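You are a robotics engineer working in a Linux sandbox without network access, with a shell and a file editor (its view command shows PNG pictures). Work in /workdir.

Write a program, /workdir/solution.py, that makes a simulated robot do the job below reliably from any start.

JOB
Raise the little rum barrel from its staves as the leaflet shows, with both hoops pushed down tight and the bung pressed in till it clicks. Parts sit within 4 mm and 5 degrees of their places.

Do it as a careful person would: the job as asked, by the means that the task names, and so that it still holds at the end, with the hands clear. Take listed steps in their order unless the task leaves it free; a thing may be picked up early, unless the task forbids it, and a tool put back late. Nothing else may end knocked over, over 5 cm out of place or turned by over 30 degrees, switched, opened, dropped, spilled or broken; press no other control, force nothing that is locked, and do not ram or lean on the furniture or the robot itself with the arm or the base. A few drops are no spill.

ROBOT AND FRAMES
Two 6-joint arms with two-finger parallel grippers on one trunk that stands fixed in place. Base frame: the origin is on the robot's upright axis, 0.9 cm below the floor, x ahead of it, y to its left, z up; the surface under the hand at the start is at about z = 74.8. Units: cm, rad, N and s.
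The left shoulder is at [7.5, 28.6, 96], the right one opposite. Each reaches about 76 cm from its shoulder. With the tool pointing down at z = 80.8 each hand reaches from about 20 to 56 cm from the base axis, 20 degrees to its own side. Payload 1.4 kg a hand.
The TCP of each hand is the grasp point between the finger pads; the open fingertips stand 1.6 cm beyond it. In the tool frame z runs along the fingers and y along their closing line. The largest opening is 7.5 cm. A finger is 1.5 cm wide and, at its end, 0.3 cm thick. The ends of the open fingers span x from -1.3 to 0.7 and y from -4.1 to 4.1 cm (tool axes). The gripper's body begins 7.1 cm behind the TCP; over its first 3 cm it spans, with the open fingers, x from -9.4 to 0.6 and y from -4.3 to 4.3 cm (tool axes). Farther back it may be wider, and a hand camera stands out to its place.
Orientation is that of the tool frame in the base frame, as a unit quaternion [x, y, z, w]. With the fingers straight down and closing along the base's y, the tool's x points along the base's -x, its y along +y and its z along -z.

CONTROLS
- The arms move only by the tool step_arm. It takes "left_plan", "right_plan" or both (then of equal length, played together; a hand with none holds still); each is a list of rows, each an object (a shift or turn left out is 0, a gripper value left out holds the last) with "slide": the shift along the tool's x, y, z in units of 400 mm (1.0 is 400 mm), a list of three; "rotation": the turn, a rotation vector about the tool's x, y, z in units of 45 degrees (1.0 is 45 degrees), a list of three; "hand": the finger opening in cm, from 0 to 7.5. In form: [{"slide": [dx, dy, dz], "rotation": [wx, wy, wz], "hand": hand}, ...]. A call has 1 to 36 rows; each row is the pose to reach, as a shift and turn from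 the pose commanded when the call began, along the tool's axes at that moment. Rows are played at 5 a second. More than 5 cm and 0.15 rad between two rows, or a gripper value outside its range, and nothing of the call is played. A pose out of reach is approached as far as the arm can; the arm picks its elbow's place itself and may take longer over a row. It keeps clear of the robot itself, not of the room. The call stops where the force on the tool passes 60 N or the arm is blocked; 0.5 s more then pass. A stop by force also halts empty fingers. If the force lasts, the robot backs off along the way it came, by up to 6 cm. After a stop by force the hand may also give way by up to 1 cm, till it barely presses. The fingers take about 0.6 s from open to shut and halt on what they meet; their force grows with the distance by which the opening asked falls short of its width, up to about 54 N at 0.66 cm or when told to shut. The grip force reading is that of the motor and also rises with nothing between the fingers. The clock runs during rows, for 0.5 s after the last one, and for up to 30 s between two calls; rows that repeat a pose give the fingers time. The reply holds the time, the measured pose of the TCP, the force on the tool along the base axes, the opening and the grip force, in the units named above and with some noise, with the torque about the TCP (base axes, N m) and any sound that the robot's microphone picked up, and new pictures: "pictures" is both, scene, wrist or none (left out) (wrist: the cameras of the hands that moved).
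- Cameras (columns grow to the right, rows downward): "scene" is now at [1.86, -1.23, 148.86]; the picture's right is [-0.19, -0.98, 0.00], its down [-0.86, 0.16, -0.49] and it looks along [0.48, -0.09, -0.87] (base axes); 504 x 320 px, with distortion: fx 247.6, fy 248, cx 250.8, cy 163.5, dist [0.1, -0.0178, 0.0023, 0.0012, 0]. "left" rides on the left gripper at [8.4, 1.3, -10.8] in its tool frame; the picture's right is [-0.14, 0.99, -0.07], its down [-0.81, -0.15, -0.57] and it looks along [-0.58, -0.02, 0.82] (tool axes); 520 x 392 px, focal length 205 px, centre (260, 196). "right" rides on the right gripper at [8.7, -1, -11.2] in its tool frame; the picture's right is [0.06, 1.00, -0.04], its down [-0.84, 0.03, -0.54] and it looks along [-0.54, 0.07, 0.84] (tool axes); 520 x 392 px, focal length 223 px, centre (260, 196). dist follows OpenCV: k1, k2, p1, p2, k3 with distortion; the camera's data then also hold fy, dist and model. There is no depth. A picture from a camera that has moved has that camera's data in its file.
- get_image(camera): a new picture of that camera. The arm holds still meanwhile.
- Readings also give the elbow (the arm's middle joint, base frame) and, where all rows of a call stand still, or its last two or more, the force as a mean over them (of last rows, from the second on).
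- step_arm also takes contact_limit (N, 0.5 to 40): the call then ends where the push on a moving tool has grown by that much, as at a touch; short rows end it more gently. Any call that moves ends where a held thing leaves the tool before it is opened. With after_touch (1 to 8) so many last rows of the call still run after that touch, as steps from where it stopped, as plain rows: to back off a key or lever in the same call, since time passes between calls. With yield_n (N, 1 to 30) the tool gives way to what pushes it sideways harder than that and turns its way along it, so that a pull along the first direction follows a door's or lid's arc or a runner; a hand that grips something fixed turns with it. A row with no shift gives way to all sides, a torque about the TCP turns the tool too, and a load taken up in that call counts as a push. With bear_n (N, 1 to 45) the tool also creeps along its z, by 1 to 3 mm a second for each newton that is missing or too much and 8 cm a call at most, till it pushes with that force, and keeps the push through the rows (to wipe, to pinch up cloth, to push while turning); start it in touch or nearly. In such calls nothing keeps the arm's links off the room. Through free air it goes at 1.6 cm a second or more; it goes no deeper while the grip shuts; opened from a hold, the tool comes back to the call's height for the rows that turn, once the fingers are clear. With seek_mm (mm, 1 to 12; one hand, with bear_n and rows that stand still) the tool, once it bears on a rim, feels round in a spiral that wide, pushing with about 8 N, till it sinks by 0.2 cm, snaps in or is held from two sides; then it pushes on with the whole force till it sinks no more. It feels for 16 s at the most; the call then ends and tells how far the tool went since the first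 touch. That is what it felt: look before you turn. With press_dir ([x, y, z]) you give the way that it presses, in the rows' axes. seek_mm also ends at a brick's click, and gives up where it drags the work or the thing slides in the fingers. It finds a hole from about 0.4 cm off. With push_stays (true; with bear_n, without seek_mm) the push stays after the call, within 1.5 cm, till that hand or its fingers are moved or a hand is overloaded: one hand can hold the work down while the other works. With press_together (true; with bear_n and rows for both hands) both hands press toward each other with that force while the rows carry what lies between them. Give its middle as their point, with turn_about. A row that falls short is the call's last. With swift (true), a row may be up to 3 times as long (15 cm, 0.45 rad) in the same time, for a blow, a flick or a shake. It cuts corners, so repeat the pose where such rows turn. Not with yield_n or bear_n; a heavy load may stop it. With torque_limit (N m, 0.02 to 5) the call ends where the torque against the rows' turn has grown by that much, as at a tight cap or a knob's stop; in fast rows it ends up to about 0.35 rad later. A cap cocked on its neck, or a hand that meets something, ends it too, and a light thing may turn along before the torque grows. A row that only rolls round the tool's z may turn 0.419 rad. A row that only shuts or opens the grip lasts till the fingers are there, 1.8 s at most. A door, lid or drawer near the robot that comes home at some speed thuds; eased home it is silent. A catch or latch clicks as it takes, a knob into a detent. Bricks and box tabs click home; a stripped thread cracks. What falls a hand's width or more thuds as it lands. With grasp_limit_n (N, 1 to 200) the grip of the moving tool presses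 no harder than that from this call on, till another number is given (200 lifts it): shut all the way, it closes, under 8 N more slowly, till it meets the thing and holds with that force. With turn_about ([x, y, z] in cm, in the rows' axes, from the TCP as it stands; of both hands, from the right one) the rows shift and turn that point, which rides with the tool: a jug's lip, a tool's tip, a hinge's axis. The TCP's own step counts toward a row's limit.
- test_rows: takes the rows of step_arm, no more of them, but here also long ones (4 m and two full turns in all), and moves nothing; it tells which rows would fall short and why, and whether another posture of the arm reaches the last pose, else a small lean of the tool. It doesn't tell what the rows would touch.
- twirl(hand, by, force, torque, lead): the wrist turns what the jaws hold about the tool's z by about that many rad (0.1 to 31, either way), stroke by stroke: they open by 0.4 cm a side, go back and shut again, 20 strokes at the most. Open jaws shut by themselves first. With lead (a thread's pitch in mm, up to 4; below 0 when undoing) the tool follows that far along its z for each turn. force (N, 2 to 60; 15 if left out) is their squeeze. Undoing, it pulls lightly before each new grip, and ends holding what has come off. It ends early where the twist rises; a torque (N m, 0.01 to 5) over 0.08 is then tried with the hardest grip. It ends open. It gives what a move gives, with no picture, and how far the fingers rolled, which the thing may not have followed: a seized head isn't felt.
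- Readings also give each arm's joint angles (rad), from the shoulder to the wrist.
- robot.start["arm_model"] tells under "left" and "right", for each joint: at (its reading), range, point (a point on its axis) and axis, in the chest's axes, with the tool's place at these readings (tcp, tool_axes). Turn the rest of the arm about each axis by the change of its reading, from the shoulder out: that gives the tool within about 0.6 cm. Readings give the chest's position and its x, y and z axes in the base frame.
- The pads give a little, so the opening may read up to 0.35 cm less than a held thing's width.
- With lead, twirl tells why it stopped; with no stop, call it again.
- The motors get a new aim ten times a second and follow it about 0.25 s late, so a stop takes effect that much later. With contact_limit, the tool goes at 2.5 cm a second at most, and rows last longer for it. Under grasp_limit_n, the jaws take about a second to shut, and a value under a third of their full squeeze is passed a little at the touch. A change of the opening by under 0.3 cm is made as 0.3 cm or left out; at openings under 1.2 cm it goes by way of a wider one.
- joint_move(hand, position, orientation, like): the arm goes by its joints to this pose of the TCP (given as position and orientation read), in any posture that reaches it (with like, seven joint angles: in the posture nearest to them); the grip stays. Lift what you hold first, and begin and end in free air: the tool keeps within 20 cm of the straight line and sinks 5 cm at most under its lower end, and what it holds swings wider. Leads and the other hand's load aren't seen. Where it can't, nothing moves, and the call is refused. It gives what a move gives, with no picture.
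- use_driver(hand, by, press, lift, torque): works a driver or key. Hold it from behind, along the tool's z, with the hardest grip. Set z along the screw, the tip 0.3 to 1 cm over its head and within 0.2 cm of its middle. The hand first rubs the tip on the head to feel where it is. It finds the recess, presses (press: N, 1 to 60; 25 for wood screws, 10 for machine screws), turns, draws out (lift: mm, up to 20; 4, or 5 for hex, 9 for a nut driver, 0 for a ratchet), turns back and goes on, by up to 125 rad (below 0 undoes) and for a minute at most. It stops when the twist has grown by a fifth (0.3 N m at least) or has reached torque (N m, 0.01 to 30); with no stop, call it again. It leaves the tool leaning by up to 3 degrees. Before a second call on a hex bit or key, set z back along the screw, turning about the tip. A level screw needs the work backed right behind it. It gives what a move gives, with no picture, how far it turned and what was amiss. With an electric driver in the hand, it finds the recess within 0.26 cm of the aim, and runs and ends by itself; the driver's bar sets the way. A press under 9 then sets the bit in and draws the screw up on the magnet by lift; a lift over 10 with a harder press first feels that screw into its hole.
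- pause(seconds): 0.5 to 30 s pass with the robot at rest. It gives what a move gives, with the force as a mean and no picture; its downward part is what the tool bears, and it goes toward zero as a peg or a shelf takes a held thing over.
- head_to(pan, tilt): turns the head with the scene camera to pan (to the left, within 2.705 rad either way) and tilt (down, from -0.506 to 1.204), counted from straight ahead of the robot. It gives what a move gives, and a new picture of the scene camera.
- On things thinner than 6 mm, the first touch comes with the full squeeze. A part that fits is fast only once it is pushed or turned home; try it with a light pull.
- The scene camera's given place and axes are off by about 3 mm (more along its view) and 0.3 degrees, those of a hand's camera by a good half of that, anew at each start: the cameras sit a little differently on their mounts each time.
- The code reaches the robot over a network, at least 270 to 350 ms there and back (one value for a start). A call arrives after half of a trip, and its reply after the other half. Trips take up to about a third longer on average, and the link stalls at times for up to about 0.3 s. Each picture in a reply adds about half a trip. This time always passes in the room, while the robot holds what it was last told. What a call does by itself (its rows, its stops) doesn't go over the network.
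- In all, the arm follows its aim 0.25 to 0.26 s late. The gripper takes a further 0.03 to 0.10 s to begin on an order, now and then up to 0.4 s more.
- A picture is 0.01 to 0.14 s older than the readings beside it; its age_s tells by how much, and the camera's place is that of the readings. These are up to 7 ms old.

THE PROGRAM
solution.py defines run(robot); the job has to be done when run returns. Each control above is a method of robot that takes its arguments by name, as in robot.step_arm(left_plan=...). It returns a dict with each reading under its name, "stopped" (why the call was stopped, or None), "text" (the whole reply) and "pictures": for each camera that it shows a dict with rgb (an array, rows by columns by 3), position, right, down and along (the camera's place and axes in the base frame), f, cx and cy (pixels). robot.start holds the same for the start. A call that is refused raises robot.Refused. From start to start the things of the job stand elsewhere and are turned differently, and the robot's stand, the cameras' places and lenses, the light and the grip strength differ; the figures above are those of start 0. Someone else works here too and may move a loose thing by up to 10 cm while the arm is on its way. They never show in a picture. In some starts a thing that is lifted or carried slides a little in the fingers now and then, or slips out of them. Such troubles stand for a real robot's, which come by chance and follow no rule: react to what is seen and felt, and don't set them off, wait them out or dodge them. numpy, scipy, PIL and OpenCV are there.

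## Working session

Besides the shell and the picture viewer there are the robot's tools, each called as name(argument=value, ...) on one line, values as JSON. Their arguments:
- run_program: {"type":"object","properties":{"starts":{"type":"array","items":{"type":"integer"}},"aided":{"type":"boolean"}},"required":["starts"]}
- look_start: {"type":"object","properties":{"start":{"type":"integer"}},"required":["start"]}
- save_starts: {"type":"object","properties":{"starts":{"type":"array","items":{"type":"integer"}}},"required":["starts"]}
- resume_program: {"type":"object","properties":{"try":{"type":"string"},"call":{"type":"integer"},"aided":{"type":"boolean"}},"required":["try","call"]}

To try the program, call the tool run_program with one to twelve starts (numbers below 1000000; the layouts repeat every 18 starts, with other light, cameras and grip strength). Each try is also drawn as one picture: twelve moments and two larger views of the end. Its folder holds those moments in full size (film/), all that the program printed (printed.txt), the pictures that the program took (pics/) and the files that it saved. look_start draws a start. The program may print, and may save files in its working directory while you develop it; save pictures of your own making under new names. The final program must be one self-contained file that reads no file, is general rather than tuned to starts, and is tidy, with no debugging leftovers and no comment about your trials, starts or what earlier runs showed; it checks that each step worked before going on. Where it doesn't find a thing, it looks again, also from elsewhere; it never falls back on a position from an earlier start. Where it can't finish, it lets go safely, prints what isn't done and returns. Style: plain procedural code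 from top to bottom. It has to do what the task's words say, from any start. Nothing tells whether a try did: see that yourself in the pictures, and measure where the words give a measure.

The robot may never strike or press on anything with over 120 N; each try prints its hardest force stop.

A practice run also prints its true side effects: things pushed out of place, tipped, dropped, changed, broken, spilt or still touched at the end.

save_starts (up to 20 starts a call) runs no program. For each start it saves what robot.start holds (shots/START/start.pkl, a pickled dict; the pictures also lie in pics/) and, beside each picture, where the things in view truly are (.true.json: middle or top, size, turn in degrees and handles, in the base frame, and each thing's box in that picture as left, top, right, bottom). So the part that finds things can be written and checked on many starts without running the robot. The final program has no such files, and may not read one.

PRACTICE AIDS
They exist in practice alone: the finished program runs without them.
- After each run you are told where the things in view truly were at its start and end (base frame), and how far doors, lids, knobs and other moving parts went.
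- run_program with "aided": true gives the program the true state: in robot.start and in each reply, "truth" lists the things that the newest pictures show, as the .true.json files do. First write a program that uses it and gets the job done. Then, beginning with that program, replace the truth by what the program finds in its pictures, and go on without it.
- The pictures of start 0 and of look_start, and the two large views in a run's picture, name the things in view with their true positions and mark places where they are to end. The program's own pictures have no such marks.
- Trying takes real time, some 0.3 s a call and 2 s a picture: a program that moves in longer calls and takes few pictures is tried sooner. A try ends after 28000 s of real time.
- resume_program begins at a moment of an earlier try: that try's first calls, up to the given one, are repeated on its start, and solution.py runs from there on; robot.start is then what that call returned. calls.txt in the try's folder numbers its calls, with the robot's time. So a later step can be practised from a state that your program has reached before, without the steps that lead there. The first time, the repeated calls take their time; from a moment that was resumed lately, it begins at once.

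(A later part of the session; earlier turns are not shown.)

```bash
cd /workdir && ls && wc src/* && cat build.sh && cat src/8_taking.py
```

```text
__pycache__
build.sh
dev
pics
runs
shots
solution.py
src
src_bak037
src_bak039
src_bak040
src_bak043
start0
tab.py
   151    749   5441 src/1_geometry.py
   167   1266   9295 src/2_shapes.py
   215   1586  11943 src/3_calibration.py
    74    427   4071 src/4_vision.py
   181   1264  10211 src/5_fitting.py
   346   2706  20536 src/6_finding.py
   289   1950  15648 src/7_moving.py
   579   4278  32262 src/8_taking.py
   545   3889  28589 src/9_job.py
  2547  18115 137996 total
#!/bin/sh
# build.sh [final] [extra dev file]
cd /workdir
if [ "$1" = final ]; then cat src/*.py | grep -v '# DEV' > solution.py
else cat src/*.py dev/hooks.py $1 > solution.py; fi
python3 -m py_compile solution.py


# ---------------------------------------------------------------- taking things and passing them on

STAND_OFF = 5.0
HEAD_DIP = 0.15       # the tilt at which the head goes in between the staves
PASSED_ON = STAVES + tuple(HOOPS)
PARTS = PASSED_ON + ("head", "bung")
SQUARE = np.array(rectangle(-1, 1, -1, 1, 0))
LEADING_POINTS = {kind: SQUARE * [0.5, 1.8, 0] + [-1.1, 0, -STAVE_END] if kind in STAVES else 0.6 * SHAPES[kind]["radius"] * SQUARE
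                  for kind in SHAPES}


def grip_family(spots, frames, slants, depths, widths, costs=0.0):
    """Grips that meet a thing at these spots, close along the frames' y and come along their z, slanted about y."""
    spot, flip, slant, depth = grid(np.arange(len(spots)), [0, np.pi], slants, depths)
    T = (shift(*np.transpose(spots)) @ frames)[spot] @ spin(EZ, flip) @ spin(EY, -slant) @ shift(0.3 * depth, 0, depth - FINGERTIP)
    return {"T": T, "held": T, "slide": 0 * depth, "width": np.broadcast_to(widths, len(spots))[spot], "span": np.max(widths) + 0 * depth,
            "cost": np.broadcast_to(costs, len(spots))[spot] + 0.8 * (slant - 0.2) ** 2 + 0.4 / depth ** 2}


def scoop_family(rims, tilts, width, span):
    """Grips that slide one finger under a raised rim, which tilts up as they shut. The rims' y points down, their z inward."""
    rim, flip, slant, tilt, drop = grid(np.arange(len(rims)), [0, np.pi], [-0.1, 0.25, 0.6], tilts, [0.45, 0.6, 0.8, 1.0])
    fingers = spin(EZ, flip) @ spin(EY, -slant) @ shift(0, 0, -FINGERTIP)
    return {"T": rims[rim] @ shift(0, drop, -0.3) @ spin(EX, -tilt) @ shift(0, -span / 2 - 0.4) @ fingers,
            "held": rims[rim] @ shift(0, -width / 2, np.minimum(drop / np.sin(tilt), 2.0)) @ fingers,
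            "slide": np.minimum(0.6 + drop / np.tan(tilt), 2.3), "width": width + 0 * drop, "span": span + 0 * drop,
            "cost": 1 + 2 * (slant - 0.1) ** 2 + 2 * (np.sin(tilt) / drop) ** 2 + 0.3 / drop ** 2}


def stave_grips(size):
    """By the edges, or by the faces from a side or from an end."""
    def radii(z):
        return [np.interp(z, STAVE_SECTIONS[:, 0], column) for column in STAVE_SECTIONS.T[1:]]

    z, roll, way = grid([-5.0, -4.0, -3.0, -1.5, 0, 1.5, 4.0, 5.0], [-0.2, 0, 0.2], [1, -1])
    outside = radii(z)[1]
    families = [grip_family(size * np.c_[outside * np.cos(EIGHTH / 2) - STAVE_RADIUS, 0 * z, z],
                            spin(EZ, roll) @ spin(EY, way * np.pi / 2), [-0.6, -0.3, 0, 0.25, 0.5, 0.75, 1.0], [0.42, 0.55, 0.7, 0.9, 1.4],
                            2 * size * outside * np.sin(EIGHTH / 2), 0.01 * (z + 2) ** 2 + 2.5 * abs(roll))]
    z, roll, way = grid([-5.2, -3.5, -1.8, 0, 1.4, 3.7], [-0.2, 0, 0.2], [1, -1])
    inside, outside = radii(z)
    families.append(grip_family(size * np.c_[(inside + outside) / 2 - STAVE_RADIUS, 0 * z, z],
                                spin(EY, -0.04 * z) @ spin(EZ, roll) @ spin(EX, way * np.pi / 2) @ spin(EZ, np.pi / 2),
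                                [-0.4, -0.1, 0.2, 0.5, 0.8], [0.8, 1.4], size * (outside - inside), 0.01 * (z + 2) ** 2 + 3 * abs(roll)))
    for z, lean, way, depth in ((-6.3, 0.17, 0, 1.1), (6.27, -0.21, np.pi, 1.0)):
        inside, outside = radii(z)
        families.append(grip_family(size * np.array([[(inside + outside) / 2 - STAVE_RADIUS, 0, z]]),
                                    spin(EY, lean) @ spin(EX, way) @ spin(EZ, np.pi / 2), np.arange(-0.2, 0.9, 0.12), [depth],
                                    size * (outside - inside)))
        rim = shift(-0.5 * size, 0, np.sign(z) * size * STAVE_END) @ spin(EY, lean) @ spin(EX, way) @ spin(EZ, -np.pi / 2)
        families.append(scoop_family(rim[None], [0.2, 0.35, 0.5], size * 1.4, 6.6))
    z, way = grid([-6.5, -5.5, -4.5, -3, 4, 5, 6], [1, -1])
    rims = shift(*size * np.array([radii(z)[1] * np.cos(EIGHTH / 2) - STAVE_RADIUS, way * radii(z)[1] * np.sin(EIGHTH / 2), z]))
    families.append(scoop_family(rims @ spin(EX, way * np.pi / 2) @ spin(EZ, -np.pi / 2), [0.4, 0.55, 0.7], size * 1.3, 5.2))
    z, way = grid([-2, 0, 2], [1, -1])
    rims = shift(*size * np.array([radii(z)[0] - STAVE_RADIUS, 2.35 * way, z]))
    families.append(scoop_family(rims @ spin(EX, way * np.pi / 2) @ spin(EZ, np.pi / 2), [0.35, 0.5], size * 1.3, 5.2))
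    return joined(families)


def round_grips(size, kind):
    """The head by its collar, the bung by its cap, a hoop or the foot's band by its wall."""
    if kind in ("head", "bung"):
        width, rolls, slants = (3.12, [0.2], []) if kind == "head" else (2.52, [0.35, 0.62, 0.72], [-1.1, -0.82, 0.42, 0.7, 0.9, 1.1])
        bearing, roll = grid(np.arange(24) * np.pi / 24, np.r_[0, rolls, np.negative(rolls)])
        height = 1.7 + 0 * roll if kind == "head" else 2.2 - 0.3 * abs(roll)
        return grip_family(size * np.outer(height, EZ), spin(EZ, bearing) @ spin(EX, np.pi + roll), [-0.55, -0.28, 0, 0.28, 0.55] + slants,
                           [0.65], size * (width * np.cos(roll) + 1.2 * np.sin(abs(roll))), 5 * abs(roll))
    around = spin(EZ, np.arange(24) * np.pi / 12)
    lower, upper, height = HOOPS.get(kind, (5.28, 6.29, BAND_HEIGHT))
    return grip_family(size * apply(around, [[0, upper - 0.08, height]])[:, 0],
                       around @ spin(EX, np.pi + np.arctan2(lower - upper, height)), [-0.55, -0.28, 0, 0.28, 0.5, 0.75],
                       [0.55 * min(height, 3) * size], 0.3)


def grips_for(w, kind):
    """Poses of the tool on a thing, with its width there and what speaks against each. The firm ones serve in mid-air."""
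    kind = kind.replace("tap", "oak")
    if kind not in w["grips"]:
        grips = w["grips"][kind] = stave_grips(w["size"]) if kind in STAVES else round_grips(w["size"], kind)
        grips["firm"] = (grips["cost"] < grips["cost"].min() + 0.15) | by_upper_end(grips) & (grips["slide"] == 0)
    return w["grips"][kind]


def by_upper_end(grips):
    return (grips["held"][:, 2, 3] > 5.3) & (grips["held"][:, 2, 2] < -0.5) & (grips["width"] < 3)


def reach_costs(w, hand, least, poses, *more):
    """How awkward these tool poses are for this arm, each together with the further ones, and its postures in them."""
    q, room = postures(w, hand, poses)
    for other in more:
        near, other_room = postures(w, hand, other)
        room = np.where(abs(near - q).max(-1) < 0.7, np.minimum(room, other_room), 0)
    return np.where(room > least, 0.08 / np.maximum(room, 0.03), np.inf), q


def with_air(scene, q, costs, least, count=400):
    """Adds to the lowest of these costs for a lack of air around the postures; the others are given up."""
    best = np.argsort(costs)[:count]
    best, result = best[np.isfinite(costs[best])], np.full(len(costs), np.inf)
    if len(best):
        air = clearance(scene, q[best])
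        result[best] = np.where(air > least, costs[best] + 0.1 / (air - least + 0.15).clip(0.1), np.inf)
    return result


def taking_costs(w, hand, thing, grips, onward=0.0, without=(), gaps=(1.8, 0.8)):
    """For each grip: how awkward it is to take the thing so from where it lies and go on, and the opening for it."""
    poses, lowest = thing["T"] @ grips["T"], hull(w, thing)[:, 2].min()
    scene = scene_for(w, hand, None, without, alone=True) | {"floor": lowest if abs(lowest - w["table"]) < 0.7 else w["table"]}
    costs, q = reach_costs(w, hand, 0.02, poses, poses @ shift(0, 0, -STAND_OFF), shift(-1, 0, 3) @ poses,
                           poses @ shift(0, 0, grips["slide"]))
    tips = apply(poses, FINGERTIP * EZ + SQUARE * [0.45, 0.5, 0] + SQUARE * EY * np.where(grips["slide"], grips["span"], grips["width"])[:, None, None] / 2)
    costs += grips["cost"] + onward + np.where(tips[..., 2].min(1) > scene["floor"], 0, np.inf)
    costs += sum(6 / (1 + (norm(apply(poses, 3 * SQUARE) - apply(T, 3 * SQUARE)).max(1) / 2.5) ** 2) for T in thing["missed"])
    best, openings = np.full(len(costs), np.inf), np.zeros(len(costs))
    for span in np.unique(grips["span"]):
        for gap, extra in zip(gaps, (np.where(grips["slide"], np.inf, 0), 0.7)):
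            scene["opening"] = min(span + gap, 7.5)
            tried = with_air(scene, q, np.where(grips["span"] == span, costs + extra, np.inf), 0.08, 500)
            for back in (1.5, STAND_OFF):
                tried = with_air(scene, joints_for(hand, poses @ shift(0, 0, -back)), tried, 0.15, 100)
            openings, best = np.where(tried < best, scene["opening"], openings), np.minimum(tried, best)
    return best, openings


def upright(thing, places):
    return thing["kind"] in STAVES and places[..., 2, 2].min() > 0.9


def hovering(thing, places):
    """Where a thing is held before it is set down at these places."""
    if upright(thing, places):
        return places @ shift(1.5, 0, 4.5)
    return shift(0, 0, 3.5) @ places @ spin(EY, HEAD_DIP * (thing["kind"] == "head"))


def placing_costs(w, hand, thing, grips, places, least_room, least_air):
    """For each grip and each of these poses of the thing: how awkward it is to set it down there from above."""
    costs = np.full((len(grips["held"]), len(places)), np.inf)
    usable = by_upper_end(grips) if upright(thing, places) else grips["cost"] < grips["cost"].min() + (1.2 if thing["kind"] in PASSED_ON else 9)
    for family in (usable & (grips["width"] > 4), usable & (grips["width"] <= 4)):
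        if family.any():
            poses, above = ((T @ grips["held"][family, None]).reshape(-1, 4, 4) for T in (places, hovering(thing, places)))
            reach, q = reach_costs(w, hand, least_room, poses, above, poses @ shift(0, 0, -3.5))
            scene = scene_for(w, hand, grips["width"][family].max() + 0.6, [thing], alone=True) | {"load": np.zeros((0, 3))}
            reach = reach.reshape(-1, len(places)) + grips["cost"][family, None]
            reach[reach.argsort().argsort() > 400 / family.sum() + 2] = np.inf
            costs[family] = with_air(scene, q, reach.ravel(), least_air, 15000).reshape(reach.shape)
    return costs


def steer(w, hand, thing, place, eyes, within, tries=4, slack=0.6):
    """Brings the tool, or what it holds, to a pose in the thing's frame, as seen by these hands. Trims the aim for the arm's sag."""
    arm = w["arms"][hand]
    for _ in range(tries):
        aim = thing["T"] @ place @ (inverse(arm["grip"]) if arm["held"] else pose())
        glide(w, hand, shift(*arm["trim"]) @ aim)
        short = (aim - tool(w, hand))[:3, 3]
        arm["trim"] = np.clip(arm["trim"] + 0.6 * max(norm(short) - 0.15, 0) * unit(short), -0.3, [0.3, 0.3, 0.8])
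        check_hold(w, hand)
        look(w, *eyes)
        now = arm["held"]["T"] if arm["held"] else tool(w, hand)
        marks = w["size"] * LEADING_POINTS[arm["held"]["kind"]] if arm["held"] else FINGERTIP * np.array([EZ])
        miss = norm(apply(now, marks) - apply(thing["T"] @ place, marks)).max()
        say("  steer", hand, "miss", miss, apply(inverse(thing["T"] @ place) @ now, marks).mean(0) - marks.mean(0), np.degrees(difference(inverse(thing["T"] @ place) @ now, pose())[:3]), arm["trim"])  # DEV
        if miss < within:
            break
    if miss > within + slack:
        raise RuntimeError("the %s hand stayed %.1f cm off its aim" % (hand, miss))


def confirm(w, thing, least=0.45):
    """Gives up the belief about a thing that the last look didn't bear out."""
    if thing["shown"] > 25 and thing["support"] < least:
        if not holder(w, thing):
            lose(thing)
        raise RuntimeError("the %s is not where it was thought to be" % thing["kind"])


def close_on(w, hand, thing, grips, number):
    """Shuts the fingers on a thing, and checks its width between them."""
    arm = w["arms"][hand]
    before = arm["opening"]
    if not attempt(w, set_fingers, hand, 0):
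        set_fingers(w, hand, 0)
    if not max(grips["width"][number] - 0.55, 0.08) < arm["opening"] < grips["width"][number] + 0.4:
        set_fingers(w, hand, before)
        glide(w, hand, tool(w, hand) @ shift(0, 0, -STAND_OFF))
        raise RuntimeError("the %s hand missed its grip on the %s" % (hand, thing["kind"]))
    giver = holder(w, thing)
    if giver:
        w["arms"][giver]["held"] = None
    arm.update(held=thing, width=grips["width"][number])
    if grips["slide"][number]:
        put(w, thing, tool(w, hand) @ inverse(grips["held"][number]), [0.15] * 3 + [0.6] * 3)
    else:
        off_centre = (inverse(tool(w, hand)) @ thing["T"] @ grips["T"][number])[1, 3]
        put(w, thing, shift(*-off_centre * tool(w, hand)[:3, 1]) @ thing["T"], [0.06] * 3 + [0.3] * 3)


def approach(w, hand, thing, grip, opening):
    """Brings the tool to a pose on a thing at rest. Where its own camera shows little of the thing, the other hand watches."""
    eyes = [hand]
    park(w, OTHER[hand])
    travel(w, hand, joints_for(hand, thing["T"] @ grip @ shift(0, 0, -STAND_OFF)), opening)
    forget(w, thing["terms"], [0.03] * 3 + [0.2] * 3, 1.0)
    look(w, hand, reaches=(12, 7, 4, 2))
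    if thing["shown"] < 45:
        eyes = HANDS
        watch(w, OTHER[hand], thing["T"][:3, 3], np.array([joints(w, hand), joints_for(hand, thing["T"] @ grip)]))
        relocate(w, thing, [thing["T"]], *eyes)
    confirm(w, thing)
    steer(w, hand, thing, grip @ shift(0, 0, -2), eyes, 0.3, 2)
    confirm(w, thing)
    steer(w, hand, thing, grip, eyes, 0.15, 2)
    park(w, OTHER[hand])


def take(w, hand, thing, grips, number, opening):
    """Takes a thing from where it lies, and lifts it clear."""
    thing["missed"].append(thing["T"] @ grips["T"][number])
    approach(w, hand, thing, grips["T"][number], opening)
    if grips["slide"][number]:
        start = thing["T"] @ grips["T"][number]
        glide(w, hand, shift(*grips["slide"][number] * unit(start[:3, 2] * [1, 1, 0])) @ start, step=0.4)
    close_on(w, hand, thing, grips, number)
    lift(w, hand, 6)
    thing["missed"].clear()
    inspect(w, thing, hand)
    if thing["support"] - chance_fit(thing) < 0.62:
        watch(w, OTHER[hand], thing["T"][:3, 3], joints(w, hand)[None])
        inspect(w, thing, *HANDS)


def chance_fit(thing):
    """How much support a wrong pose may gain by chance, with so few of a thing's edge points in view."""
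    return 1.25 / np.sqrt(thing["shown"] + 1)


def relocate(w, thing, guesses, *eyes):
    """Finds a thing that may have jumped to near any of these poses, the likeliest first.
< truncated lines 278-339 >
...] > 0.15 for T in firm]) for hand in HANDS)
        grips["chances"] = {"left": right @ left.T, "right": left @ right.T}
    like = cdist(apply(held, marks).reshape(-1, 9), apply(firm, marks).reshape(-1, 9)).argmin(1)
    costs = np.array([crowding(held, T) for T in firm]) + grips["cost"][grips["firm"], None] + 0.7
    return {hand: costs + 5 / (grips["chances"][hand][:, like] + 0.5) for hand in HANDS}


def onward_costs(w, thing, grips, places):
    """For each hand and grip: how awkward it is to get the thing to one of the places, from hand to hand if need be."""
    placing = onward = {hand: placing_costs(w, hand, thing, grips, places, 0.14, 0.0).min(1) for hand in HANDS}
    if thing["kind"] in PASSED_ON:
        passing = grips["passing"] = grips.get("passing") or passing_costs(w, grips, grips["held"])
        for _ in range(3):
            onward = {hand: np.minimum(placing[hand], (passing[hand] + onward[OTHER[hand]][grips["firm"], None]).min(0)) for hand in HANDS}
    say("placing", [placing[hand].min() for hand in HANDS])  # DEV
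    return onward


def plan_meeting(w, giver, grips, onward, variety):
    """The giver's posture for passing on what it holds, and the grip in which the other hand takes it."""
    arm, taker = w["arms"][giver], OTHER[giver]
    own, back, poses = inverse(arm["grip"]), shift(0, 0, -STAND_OFF), meeting_poses(w, 40000)
    costs = np.where(grips["firm"], onward, np.inf)
    costs[grips["firm"]] += passing_costs(w, grips, own[None])[giver][:, 0]
    chosen = np.argsort(costs + w["dice"].uniform(0, variety, len(costs)))[:15]
    giving, _ = reach_costs(w, giver, 0.1, poses @ own, poses @ own @ back)
    giving += 0.03 * (poses[:, 2, 3] - w["table"]) + 0.1 * (12 - inside_table(w, poses[:, :3, 3])).clip(0)
    giving += 0.1 * (18 - norm(poses[:, :2, 3] - site_of(w))).clip(0)
    poses, giving = poses[np.isfinite(giving)], giving[np.isfinite(giving)]
    tools = poses @ grips["T"][chosen, None]
    total = reach_costs(w, taker, 0.1, tools, tools @ back)[0] + giving + costs[chosen, None]
    scenes = scene_for(w, giver, alone=True), scene_for(w, taker, 7.5, alone=True)
    total[total.argsort().argsort() > 80] = np.inf
    for k, n in zip(*np.unravel_index(np.argsort(total, None)[:np.isfinite(total).sum()], total.shape)):
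        giver_q = joints_for(giver, poses[n] @ own @ shift(0, 0, np.linspace(0, -STAND_OFF, 3)))
        taker_q = joints_for(taker, tools[k, n] @ shift(0, 0, np.linspace(0, -STAND_OFF, 3)))
        (a, radii), (b, _) = arm_balls(giver, giver_q, arm["width"] + 2), arm_balls(taker, taker_q, grips["width"][chosen[k]] + 2)
        gaps = norm(a[:, None, :, None] - b[None, :, None]) - radii - radii[:, None]
        if (gaps.min() > 1.0 and min(gaps[..., -10:].min(), gaps[..., -10:, :].min()) > 3
                and min(clearance(scene, q).min() for scene, q in zip(scenes, (giver_q, taker_q))) > 2.5):
            return giver_q[0], chosen[k]
    return None


def pass_on(w, giver, posture, grips, number):
    """Passes what one hand holds to the other."""
    taker, thing, grip = OTHER[giver], w["arms"][giver]["held"], grips["T"][number]
    park(w, taker)
    travel(w, giver, posture)
    for _ in range(2):
        ready = thing["T"] @ grip @ shift(0, 0, -STAND_OFF)
        travel(w, taker, joints_for(taker, ready), min(grips["width"][number] + 2.2, 7.5))
        inspect(w, thing, *HANDS)
        confirm(w, thing, 0.58)
        if norm(apply(inverse(ready) @ thing["T"] @ grip, -STAND_OFF * EZ)) < 1.2:
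            break
    steer(w, taker, thing, grip @ shift(0, 0, -3), HANDS, 0.4, 2)
    steer(w, taker, thing, grip, HANDS, 0.15, 3)
    close_on(w, taker, thing, grips, number)
    set_fingers(w, giver, w["arms"][giver]["width"] + 2)
    glide(w, giver, tool(w, giver) @ shift(0, 0, -STAND_OFF))
    check_hold(w, taker)
    inspect(w, thing, *HANDS)
    confirm(w, thing)


def present_grip(w, hand):
    arm = w["arms"][hand]
    return {"held": inverse(arm["grip"])[None], "width": np.array([arm["width"]]), "cost": np.zeros(1)}


def burden(w, thing):
    """The things that lie on this one."""
    own = skin(w, thing)
    plan, found = cKDTree(own[:, :2]), []
    for other in known(w, thing, the(w, "leaflet")):
        points = skin(w, other)
        gap, below = plan.query(points[:, :2], distance_upper_bound=0.25)
        rise = points[gap < 1, 2] - own[below[gap < 1], 2]
        if len(rise) > 10 and rise.mean() > 0.5 and not other["kind"].endswith("block"):
            found.append(other)
    return found


def pick_up(w, things, grips, onward):
    """Takes the handiest of these like things, those near the foot first. Tells whether any could be taken."""
    options = []
    for thing in things:
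        for hand in HANDS if not burden(w, thing) and len(thing["missed"]) < 2 else ():
            costs, openings = taking_costs(w, hand, thing, grips, onward[hand])
            costs += 0.2 * min(norm(thing["T"][:2, 3] - site_of(w) - [5, 0]), 25)
            options.append((costs.min(), hand, thing, grips, costs.argmin(), openings[costs.argmin()]))
    cost, *choice = min(options, key=lambda option: option[0], default=[np.inf])
    if np.isfinite(cost):
        say("take", choice[1]["kind"], choice[1]["T"][:3, 3], choice[0], "costs", np.array([o[0] for o in options]).round(1), "grip", grips["T"][choice[3]][:3, 3], grips["T"][choice[3]][:3, 2], choice[4])  # DEV
        take(w, *choice)
    return np.isfinite(cost)


def fetch(w, things, places, depth=3):
    """Gets the handiest of these like things into a hand that can set it at one of the places. Gives hand and place.
    Where none can be taken, works toward that, through at most depth things that are in each other's way."""
    lay_aside(w, things)
    kind = things[0]["kind"]
    grips = grips_for(w, kind)
    onward = onward_costs(w, things[0], grips, places)
    if not any(holder(w, thing) for thing in things) and not pick_up(w, things, grips, onward):
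        for thing in things:
            del thing["missed"][:-1]
        badly_turned = [thing for thing in things if not thing["missed"] and at_hand(w, thing)]
        if badly_turned and places[0, 2, 3] > w["table"] + 9:
            set_down(w, badly_turned[0], free_places(w, badly_turned[0], site_of(w)))
        elif depth:
            any(free_up(w, thing, site_of(w), depth - 1) for thing in things)
        raise RuntimeError("no hand could take the %s as it lay" % kind)
    thing = next(thing for thing in things if holder(w, thing))
    for _ in range(6):
        if thing["kind"] != kind:
            raise RuntimeError("the stave in hand is no %s" % kind)
        hand = holder(w, thing)
        snap(w, "held")  # DEV
        costs = placing_costs(w, hand, thing, present_grip(w, hand), places, 0.05, -0.35)[0]
        if np.isfinite(costs.min()):
            return hand, costs.argmin()
        meetings = (plan_meeting(w, hand, grips, onward[OTHER[hand]], variety) for variety in (0.5, 0.5, 3, 6, 6))
        meeting = kind in PASSED_ON and next(filter(None, meetings), None)
        if not meeting:
            break
        say("pass", hand, meeting[0], grips["T"][meeting[1]][:3, 3], grips["T"][meeting[1]][:3, 2])  # DEV
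        pass_on(w, hand, meeting[0], grips, meeting[1])
    raise RuntimeError("no hand can bring the %s to its place" % kind)


def let_go(w, hand, gap=0.6):
    arm = w["arms"][hand]
    if arm["push"].any():
        ease_off(w, hand)
    thing, arm["held"] = arm["held"], None
    set_fingers(w, hand, max(arm["width"], arm["opening"]) + gap)
    put(w, thing, thing["T"], [0.04] * 3 + [0.3] * 3)
    glide(w, hand, tool(w, hand) @ shift(0, 0, -3.5))


# ---------------------------------------------------------------- making room on the table

def plan_of(w, things):
    """The things' outlines as seen from above."""
    return cKDTree(np.concatenate([hull(w, thing)[::2, :2] for thing in things] + [np.zeros((1, 2))]))


def free_places(w, thing, site, turn=None):
    """Poses in which a thing can lie, or touch if turned so, on the bare table, clear of the others and of the barrel's site."""
    x, y, yaw, side = w["dice"].uniform([24, -48, 0, 0], [56, 48, 2 * np.pi, 1], (3000, 4)).T
    places = shift(x, y) @ spin(EZ, yaw)
    if turn is not None:
        places = places @ pose(turn)
    elif thing["kind"] in STAVES:
        places = places @ spin(EY, np.where((side > 0.5) | (thing["kind"] == "tap stave"), -np.pi / 2, np.pi / 2))
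    points = apply(places, carrying(w, {}, thing, pose())["load"])
    places[:, 2, 3] += w["table"] - (w["size"] * SHAPES[thing["kind"]]["quads"] @ places[:, 2, :3].T).min((0, 1))
    air = np.minimum(plan_of(w, known(w, thing)).query(points[..., :2], distance_upper_bound=9)[0], inside_table(w, points) - 2)
    air = np.minimum(air, norm(points[..., :2] - site) - 11).min(1)
    return places[np.argsort(0.02 * norm(places[:, :2, 3] - [35, 0]) - air.clip(max=3.5))[:min((air > 0.8).sum(), 50)]]


def set_down(w, thing, places, depth=3):
    """Takes a thing to one of these poses on the table."""
    if not len(places):
        raise RuntimeError("no room on the table for the %s" % thing["kind"])
    hand, number = fetch(w, [thing], places, depth)
    say("set down", thing["kind"], places[number][:3, 3])  # DEV
    park(w, OTHER[hand])
    travel(w, hand, joints_for(hand, hovering(thing, places[number]) @ inverse(w["arms"][hand]["grip"])))
    look(w, hand)
    for height in (1.2, -0.1):
        steer(w, hand, {"T": shift(0, 0, height)}, places[number], [hand], 0.4, 2, 1.5)
    let_go(w, hand, 1.2)
    look(w, hand, reaches=(12, 7, 4, 2))
    park(w, hand)
    confirm(w, thing)


def ease_of_taking(w, thing, without=()):
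    return min(taking_costs(w, hand, thing, grips_for(w, thing["kind"]), 0, without)[0].min() for hand in HANDS)


def at_hand(w, thing):
    return not burden(w, thing) and np.isfinite(ease_of_taking(w, thing))


def shoves(w, thing):
    """Ways to push or drag a thing along the table: a frame at its outline or top with x along the way, the stroke, and its pose then."""
    is_stave, axis = thing["kind"] in STAVES, thing["T"][:3, 2]
    for number in range(0, 8, 1 + is_stave):
        frame = shift(*thing["T"][:2, 3], w["table"]) @ spin(EZ, np.arctan2(axis[1], axis[0]) + number * EIGHTH)
        points = apply(inverse(frame), hull(w, thing))
        for aside, stroke in [(0, 4), (0, 8)] + [(-5.5, 4.5), (5.5, 4.5)] * (is_stave and number % 4 == 2):
            across = points[abs(points[:, 1] - aside) < 1.2, 0]
            move = spin(EZ, -np.arctan(stroke / aside)) if aside else shift(stroke)
            if len(across):
                yield (frame @ shift(across.max() - 0.5 if thing["kind"] in HOOPS else across.min(), aside), stroke,
                       frame @ move @ inverse(frame) @ thing["T"])
        if is_stave and abs(thing["T"][2, 0]) > 0.9:
            yield frame @ shift(1, 0, points[norm(points[:, :2]) < 1.5, 2].max()), 8, shift(*8 * frame[:3, 0]) @ thing["T"]


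def plan_shove(w, thing):
    """The push with shut fingers that makes a thing easiest to take: its cost, the hand, its first and last pose,
    the thing's pose then, and whether the fingers are on top."""
    back, yaw, pitch = grid([0.7, 1.2, 1.8], [-0.5, 0, 0.5], [-0.5, 0, 0.3, 0.55, 0.75, 0.9])
    hooks = grip_family(np.outer(-back, EX), spin(EZ, yaw) @ spin(EY, pitch) @ END_FOR_END @ spin(EZ, np.pi / 2),
                        [-0.3, 0, 0.3, 0.6], [1.0], 0.0, abs(yaw) + 2 * pitch ** 2)
    tips = apply(hooks["T"], FINGERTIP * EZ + SQUARE * [0.6, 0.25, 0])
    hooks["T"][:, :3, 3] += np.c_[-np.repeat(back, len(tips) // len(back)), 0 * tips[:, 0, 0], 0.3 + np.ptp(tips[..., 2], axis=1) / 2] - tips.mean(1)
    lying = [other for other in loose(w, *PARTS) if other is not thing and not upright(other, other["T"])]
    firm, light = (cKDTree(np.concatenate([hull(w, other) for other in group] + [np.zeros((1, 3))])) for group in (known(w, thing, *lying), lying))
    best, points = (np.inf,), w["size"] * SHAPES[thing["kind"]]["edge"][::3]
    for frame, stroke, result in shoves(w, thing):
        swept = apply(tool_line(thing["T"], result, 1.5)[1:], points)
        cost = sum(weight * np.isfinite(tree.query(swept, distance_upper_bound=0.4)[0]).any(1).mean() for weight, tree in ((12, firm), (4, light)))
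        if inside_table(w, result[:3, 3]) < 6 or cost > 8:
            continue
        far = min(norm(result[:2, 3] - arm_root(hand)[:2]) for hand in HANDS)
        cost += min(ease_of_taking(w, thing | {"T": result}, [thing]), 8) + 0.2 * abs(far - 40)
        cost += (frame[2, 3] > w["table"] + 0.5) + w["dice"].uniform(0, 1)
        tools = hooks | {"T": inverse(thing["T"]) @ frame @ hooks["T"]}
        ends = frame @ shift(stroke + 0.5) @ hooks["T"]
        for hand in HANDS if cost < best[0] else ():
            reach, q = reach_costs(w, hand, 0.02, ends, shift(0, 0, 3) @ ends)
            costs = taking_costs(w, hand, thing, tools, cost + with_air(scene_for(w, hand, 0, [thing], True), q, reach, 0.1), gaps=[0])[0]
            if costs.min() < best[0]:
                best = (costs.min(), hand, tools["T"][costs.argmin()], inverse(thing["T"]) @ ends[costs.argmin()], result,
                        frame[2, 3] > w["table"] + 0.5)
    return best


def shove(w, thing):
    """Pushes a thing to where it can be taken. Tells whether there was a way to."""
    cost, *plan = plan_shove(w, thing)
    if plan:
        hand, first, last, result, on_top = plan
        say("shove", thing["kind"], thing["T"][:3, 3], "to", result[:3, 3], hand, cost, on_top)  # DEV
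        approach(w, hand, thing, first, 0)
        if on_top:
            glide(w, hand, shift(0, 0, -0.7) @ thing["T"] @ first, push=-4 * EZ)
        glide(w, hand, shift(0, 0, -0.7 * on_top) @ thing["T"] @ last, step=0.4, push=-4 * on_top * EZ)
        thing["T"] = result
        lift(w, hand, 5)
        park(w, hand)
        lose(thing)
        look_around(w)
    return bool(plan)


def neighbours(w, thing):
    """The loose parts close to a thing, the nearest first."""
    plan = plan_of(w, [thing])
    gaps = [(plan.query(hull(w, other)[::3, :2])[0].min() - 0.3 * (hull(w, other)[:, 2].max() - w["table"]), other)
            for other in loose(w, *PARTS) if other is not thing]
    return [other for gap, other in sorted(gaps, key=lambda pair: pair[0]) if gap < 3]


def free_up(w, thing, site, depth=2):
    """Does one thing toward getting at a part: lays aside what is in its way, or pushes it. Tells whether it could."""
    above, near = burden(w, thing), neighbours(w, thing)
    crowded = above or np.isfinite(ease_of_taking(w, thing, near))
    if not crowded and shove(w, thing):
        return True
    for other in above or near:
        if at_hand(w, other):
            set_down(w, other, free_places(w, other, site), depth)
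            return True
    return bool(crowded and shove(w, thing)) or depth > 0 and any(free_up(w, other, site, depth - 1) for other in near)
```

```bash
cd /workdir && sed -n 272,342p src/8_taking.py
```

```text
    study_staves(w, relocate(w, thing, slipped(w, thing), *eyes), [thing])


def lift(w, hand, height):
    """Raises the tool, and draws it in where the arm is too short for that."""
    start = tool(w, hand)
    inward = unit((arm_root(hand) - start[:3, 3]) * [1, 1, 0])
    poses = shift(*np.transpose(height * (EZ + np.arange(0, 1, 0.1)[:, None] * inward))) @ start
    glide(w, hand, poses[np.minimum(postures(w, hand, poses)[1], 0.02).argmax()])
    check_hold(w, hand)


def park(w, hand):
    if norm(joints(w, hand) - PARKED) > 0.3:
        travel(w, hand, PARKED)


def crowding(many, one):
    """For each of many grips on a thing: how much that gripper and one in the other grip are in each other's way."""
    balls = np.r_[PALM_BALLS, [(0, 0, 0.6, 1), (-0.8, 0, -1.4, 1.7), (-2, 0, -4.4, 2.8)]]
    gaps = (cdist(apply(many, balls[:, :3]).reshape(-1, 3), apply(one, balls[:, :3])) - balls[:, 3]).min(1)
    gaps = (gaps.reshape(len(many), -1) - balls[:, 3]).min(1)
    return np.where(gaps > 1, 2 / gaps.clip(1, 4), np.inf)


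def meeting_poses(w, count):
    return pose(Rotation.random(count, random_state=w["dice"]).as_matrix(),
                w["dice"].uniform([26, -20, w["table"] + 10], [48, 20, w["table"] + 34], (count, 3)))


def passing_costs(w, grips, held):
    """For each giving hand, each firm grip of the other, and each of these tool poses of its own: how awkward that is."""
    firm, marks = grips["T"][grips["firm"]], [[0, 0, 0], [-4, 0, -16], [9, 0, -12]]
    if "chances" not in grips:
        poses = meeting_poses(w, 5000)
        left, right = (np.float32([postures(w, hand, poses @ T)[1] > 0.15 for T in firm]) for hand in HANDS)
        grips["chances"] = {"left": right @ left.T, "right": left @ right.T}
    like = cdist(apply(held, marks).reshape(-1, 9), apply(firm, marks).reshape(-1, 9)).argmin(1)
    costs = np.array([crowding(held, T) for T in firm]) + grips["cost"][grips["firm"], None] + 0.7
    return {hand: costs + 5 / (grips["chances"][hand][:, like] + 0.5) for hand in HANDS}


def onward_costs(w, thing, grips, places):
    """For each hand and grip: how awkward it is to get the thing to one of the places, from hand to hand if need be."""
    placing = onward = {hand: placing_costs(w, hand, thing, grips, places, 0.14, 0.0).min(1) for hand in HANDS}
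    if thing["kind"] in PASSED_ON:
        passing = grips["passing"] = grips.get("passing") or passing_costs(w, grips, grips["held"])
        for _ in range(3):
            onward = {hand: np.minimum(placing[hand], (passing[hand] + onward[OTHER[hand]][grips["firm"], None]).min(0)) for hand in HANDS}
    say("placing", [placing[hand].min() for hand in HANDS])  # DEV
    return onward


def plan_meeting(w, giver, grips, onward, variety):
    """The giver's posture for passing on what it holds, and the grip in which the other hand takes it."""
    arm, taker = w["arms"][giver], OTHER[giver]
    own, back, poses = inverse(arm["grip"]), shift(0, 0, -STAND_OFF), meeting_poses(w, 40000)
    costs = np.where(grips["firm"], onward, np.inf)
    costs[grips["firm"]] += passing_costs(w, grips, own[None])[giver][:, 0]
    chosen = np.argsort(costs + w["dice"].uniform(0, variety, len(costs)))[:15]
    giving, _ = reach_costs(w, giver, 0.1, poses @ own, poses @ own @ back)
    giving += 0.03 * (poses[:, 2, 3] - w["table"]) + 0.1 * (12 - inside_table(w, poses[:, :3, 3])).clip(0)
    giving += 0.1 * (18 - norm(poses[:, :2, 3] - site_of(w))).clip(0)
    poses, giving = poses[np.isfinite(giving)], giving[np.isfinite(giving)]
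    tools = poses @ grips["T"][chosen, None]
    total = reach_costs(w, taker, 0.1, tools, tools @ back)[0] + giving + costs[chosen, None]
    scenes = scene_for(w, giver, alone=True), scene_for(w, taker, 7.5, alone=True)
    total[total.argsort().argsort() > 80] = np.inf
    for k, n in zip(*np.unravel_index(np.argsort(total, None)[:np.isfinite(total).sum()], total.shape)):
        giver_q = joints_for(giver, poses[n] @ own @ shift(0, 0, np.linspace(0, -STAND_OFF, 3)))
        taker_q = joints_for(taker, tools[k, n] @ shift(0, 0, np.linspace(0, -STAND_OFF, 3)))
```

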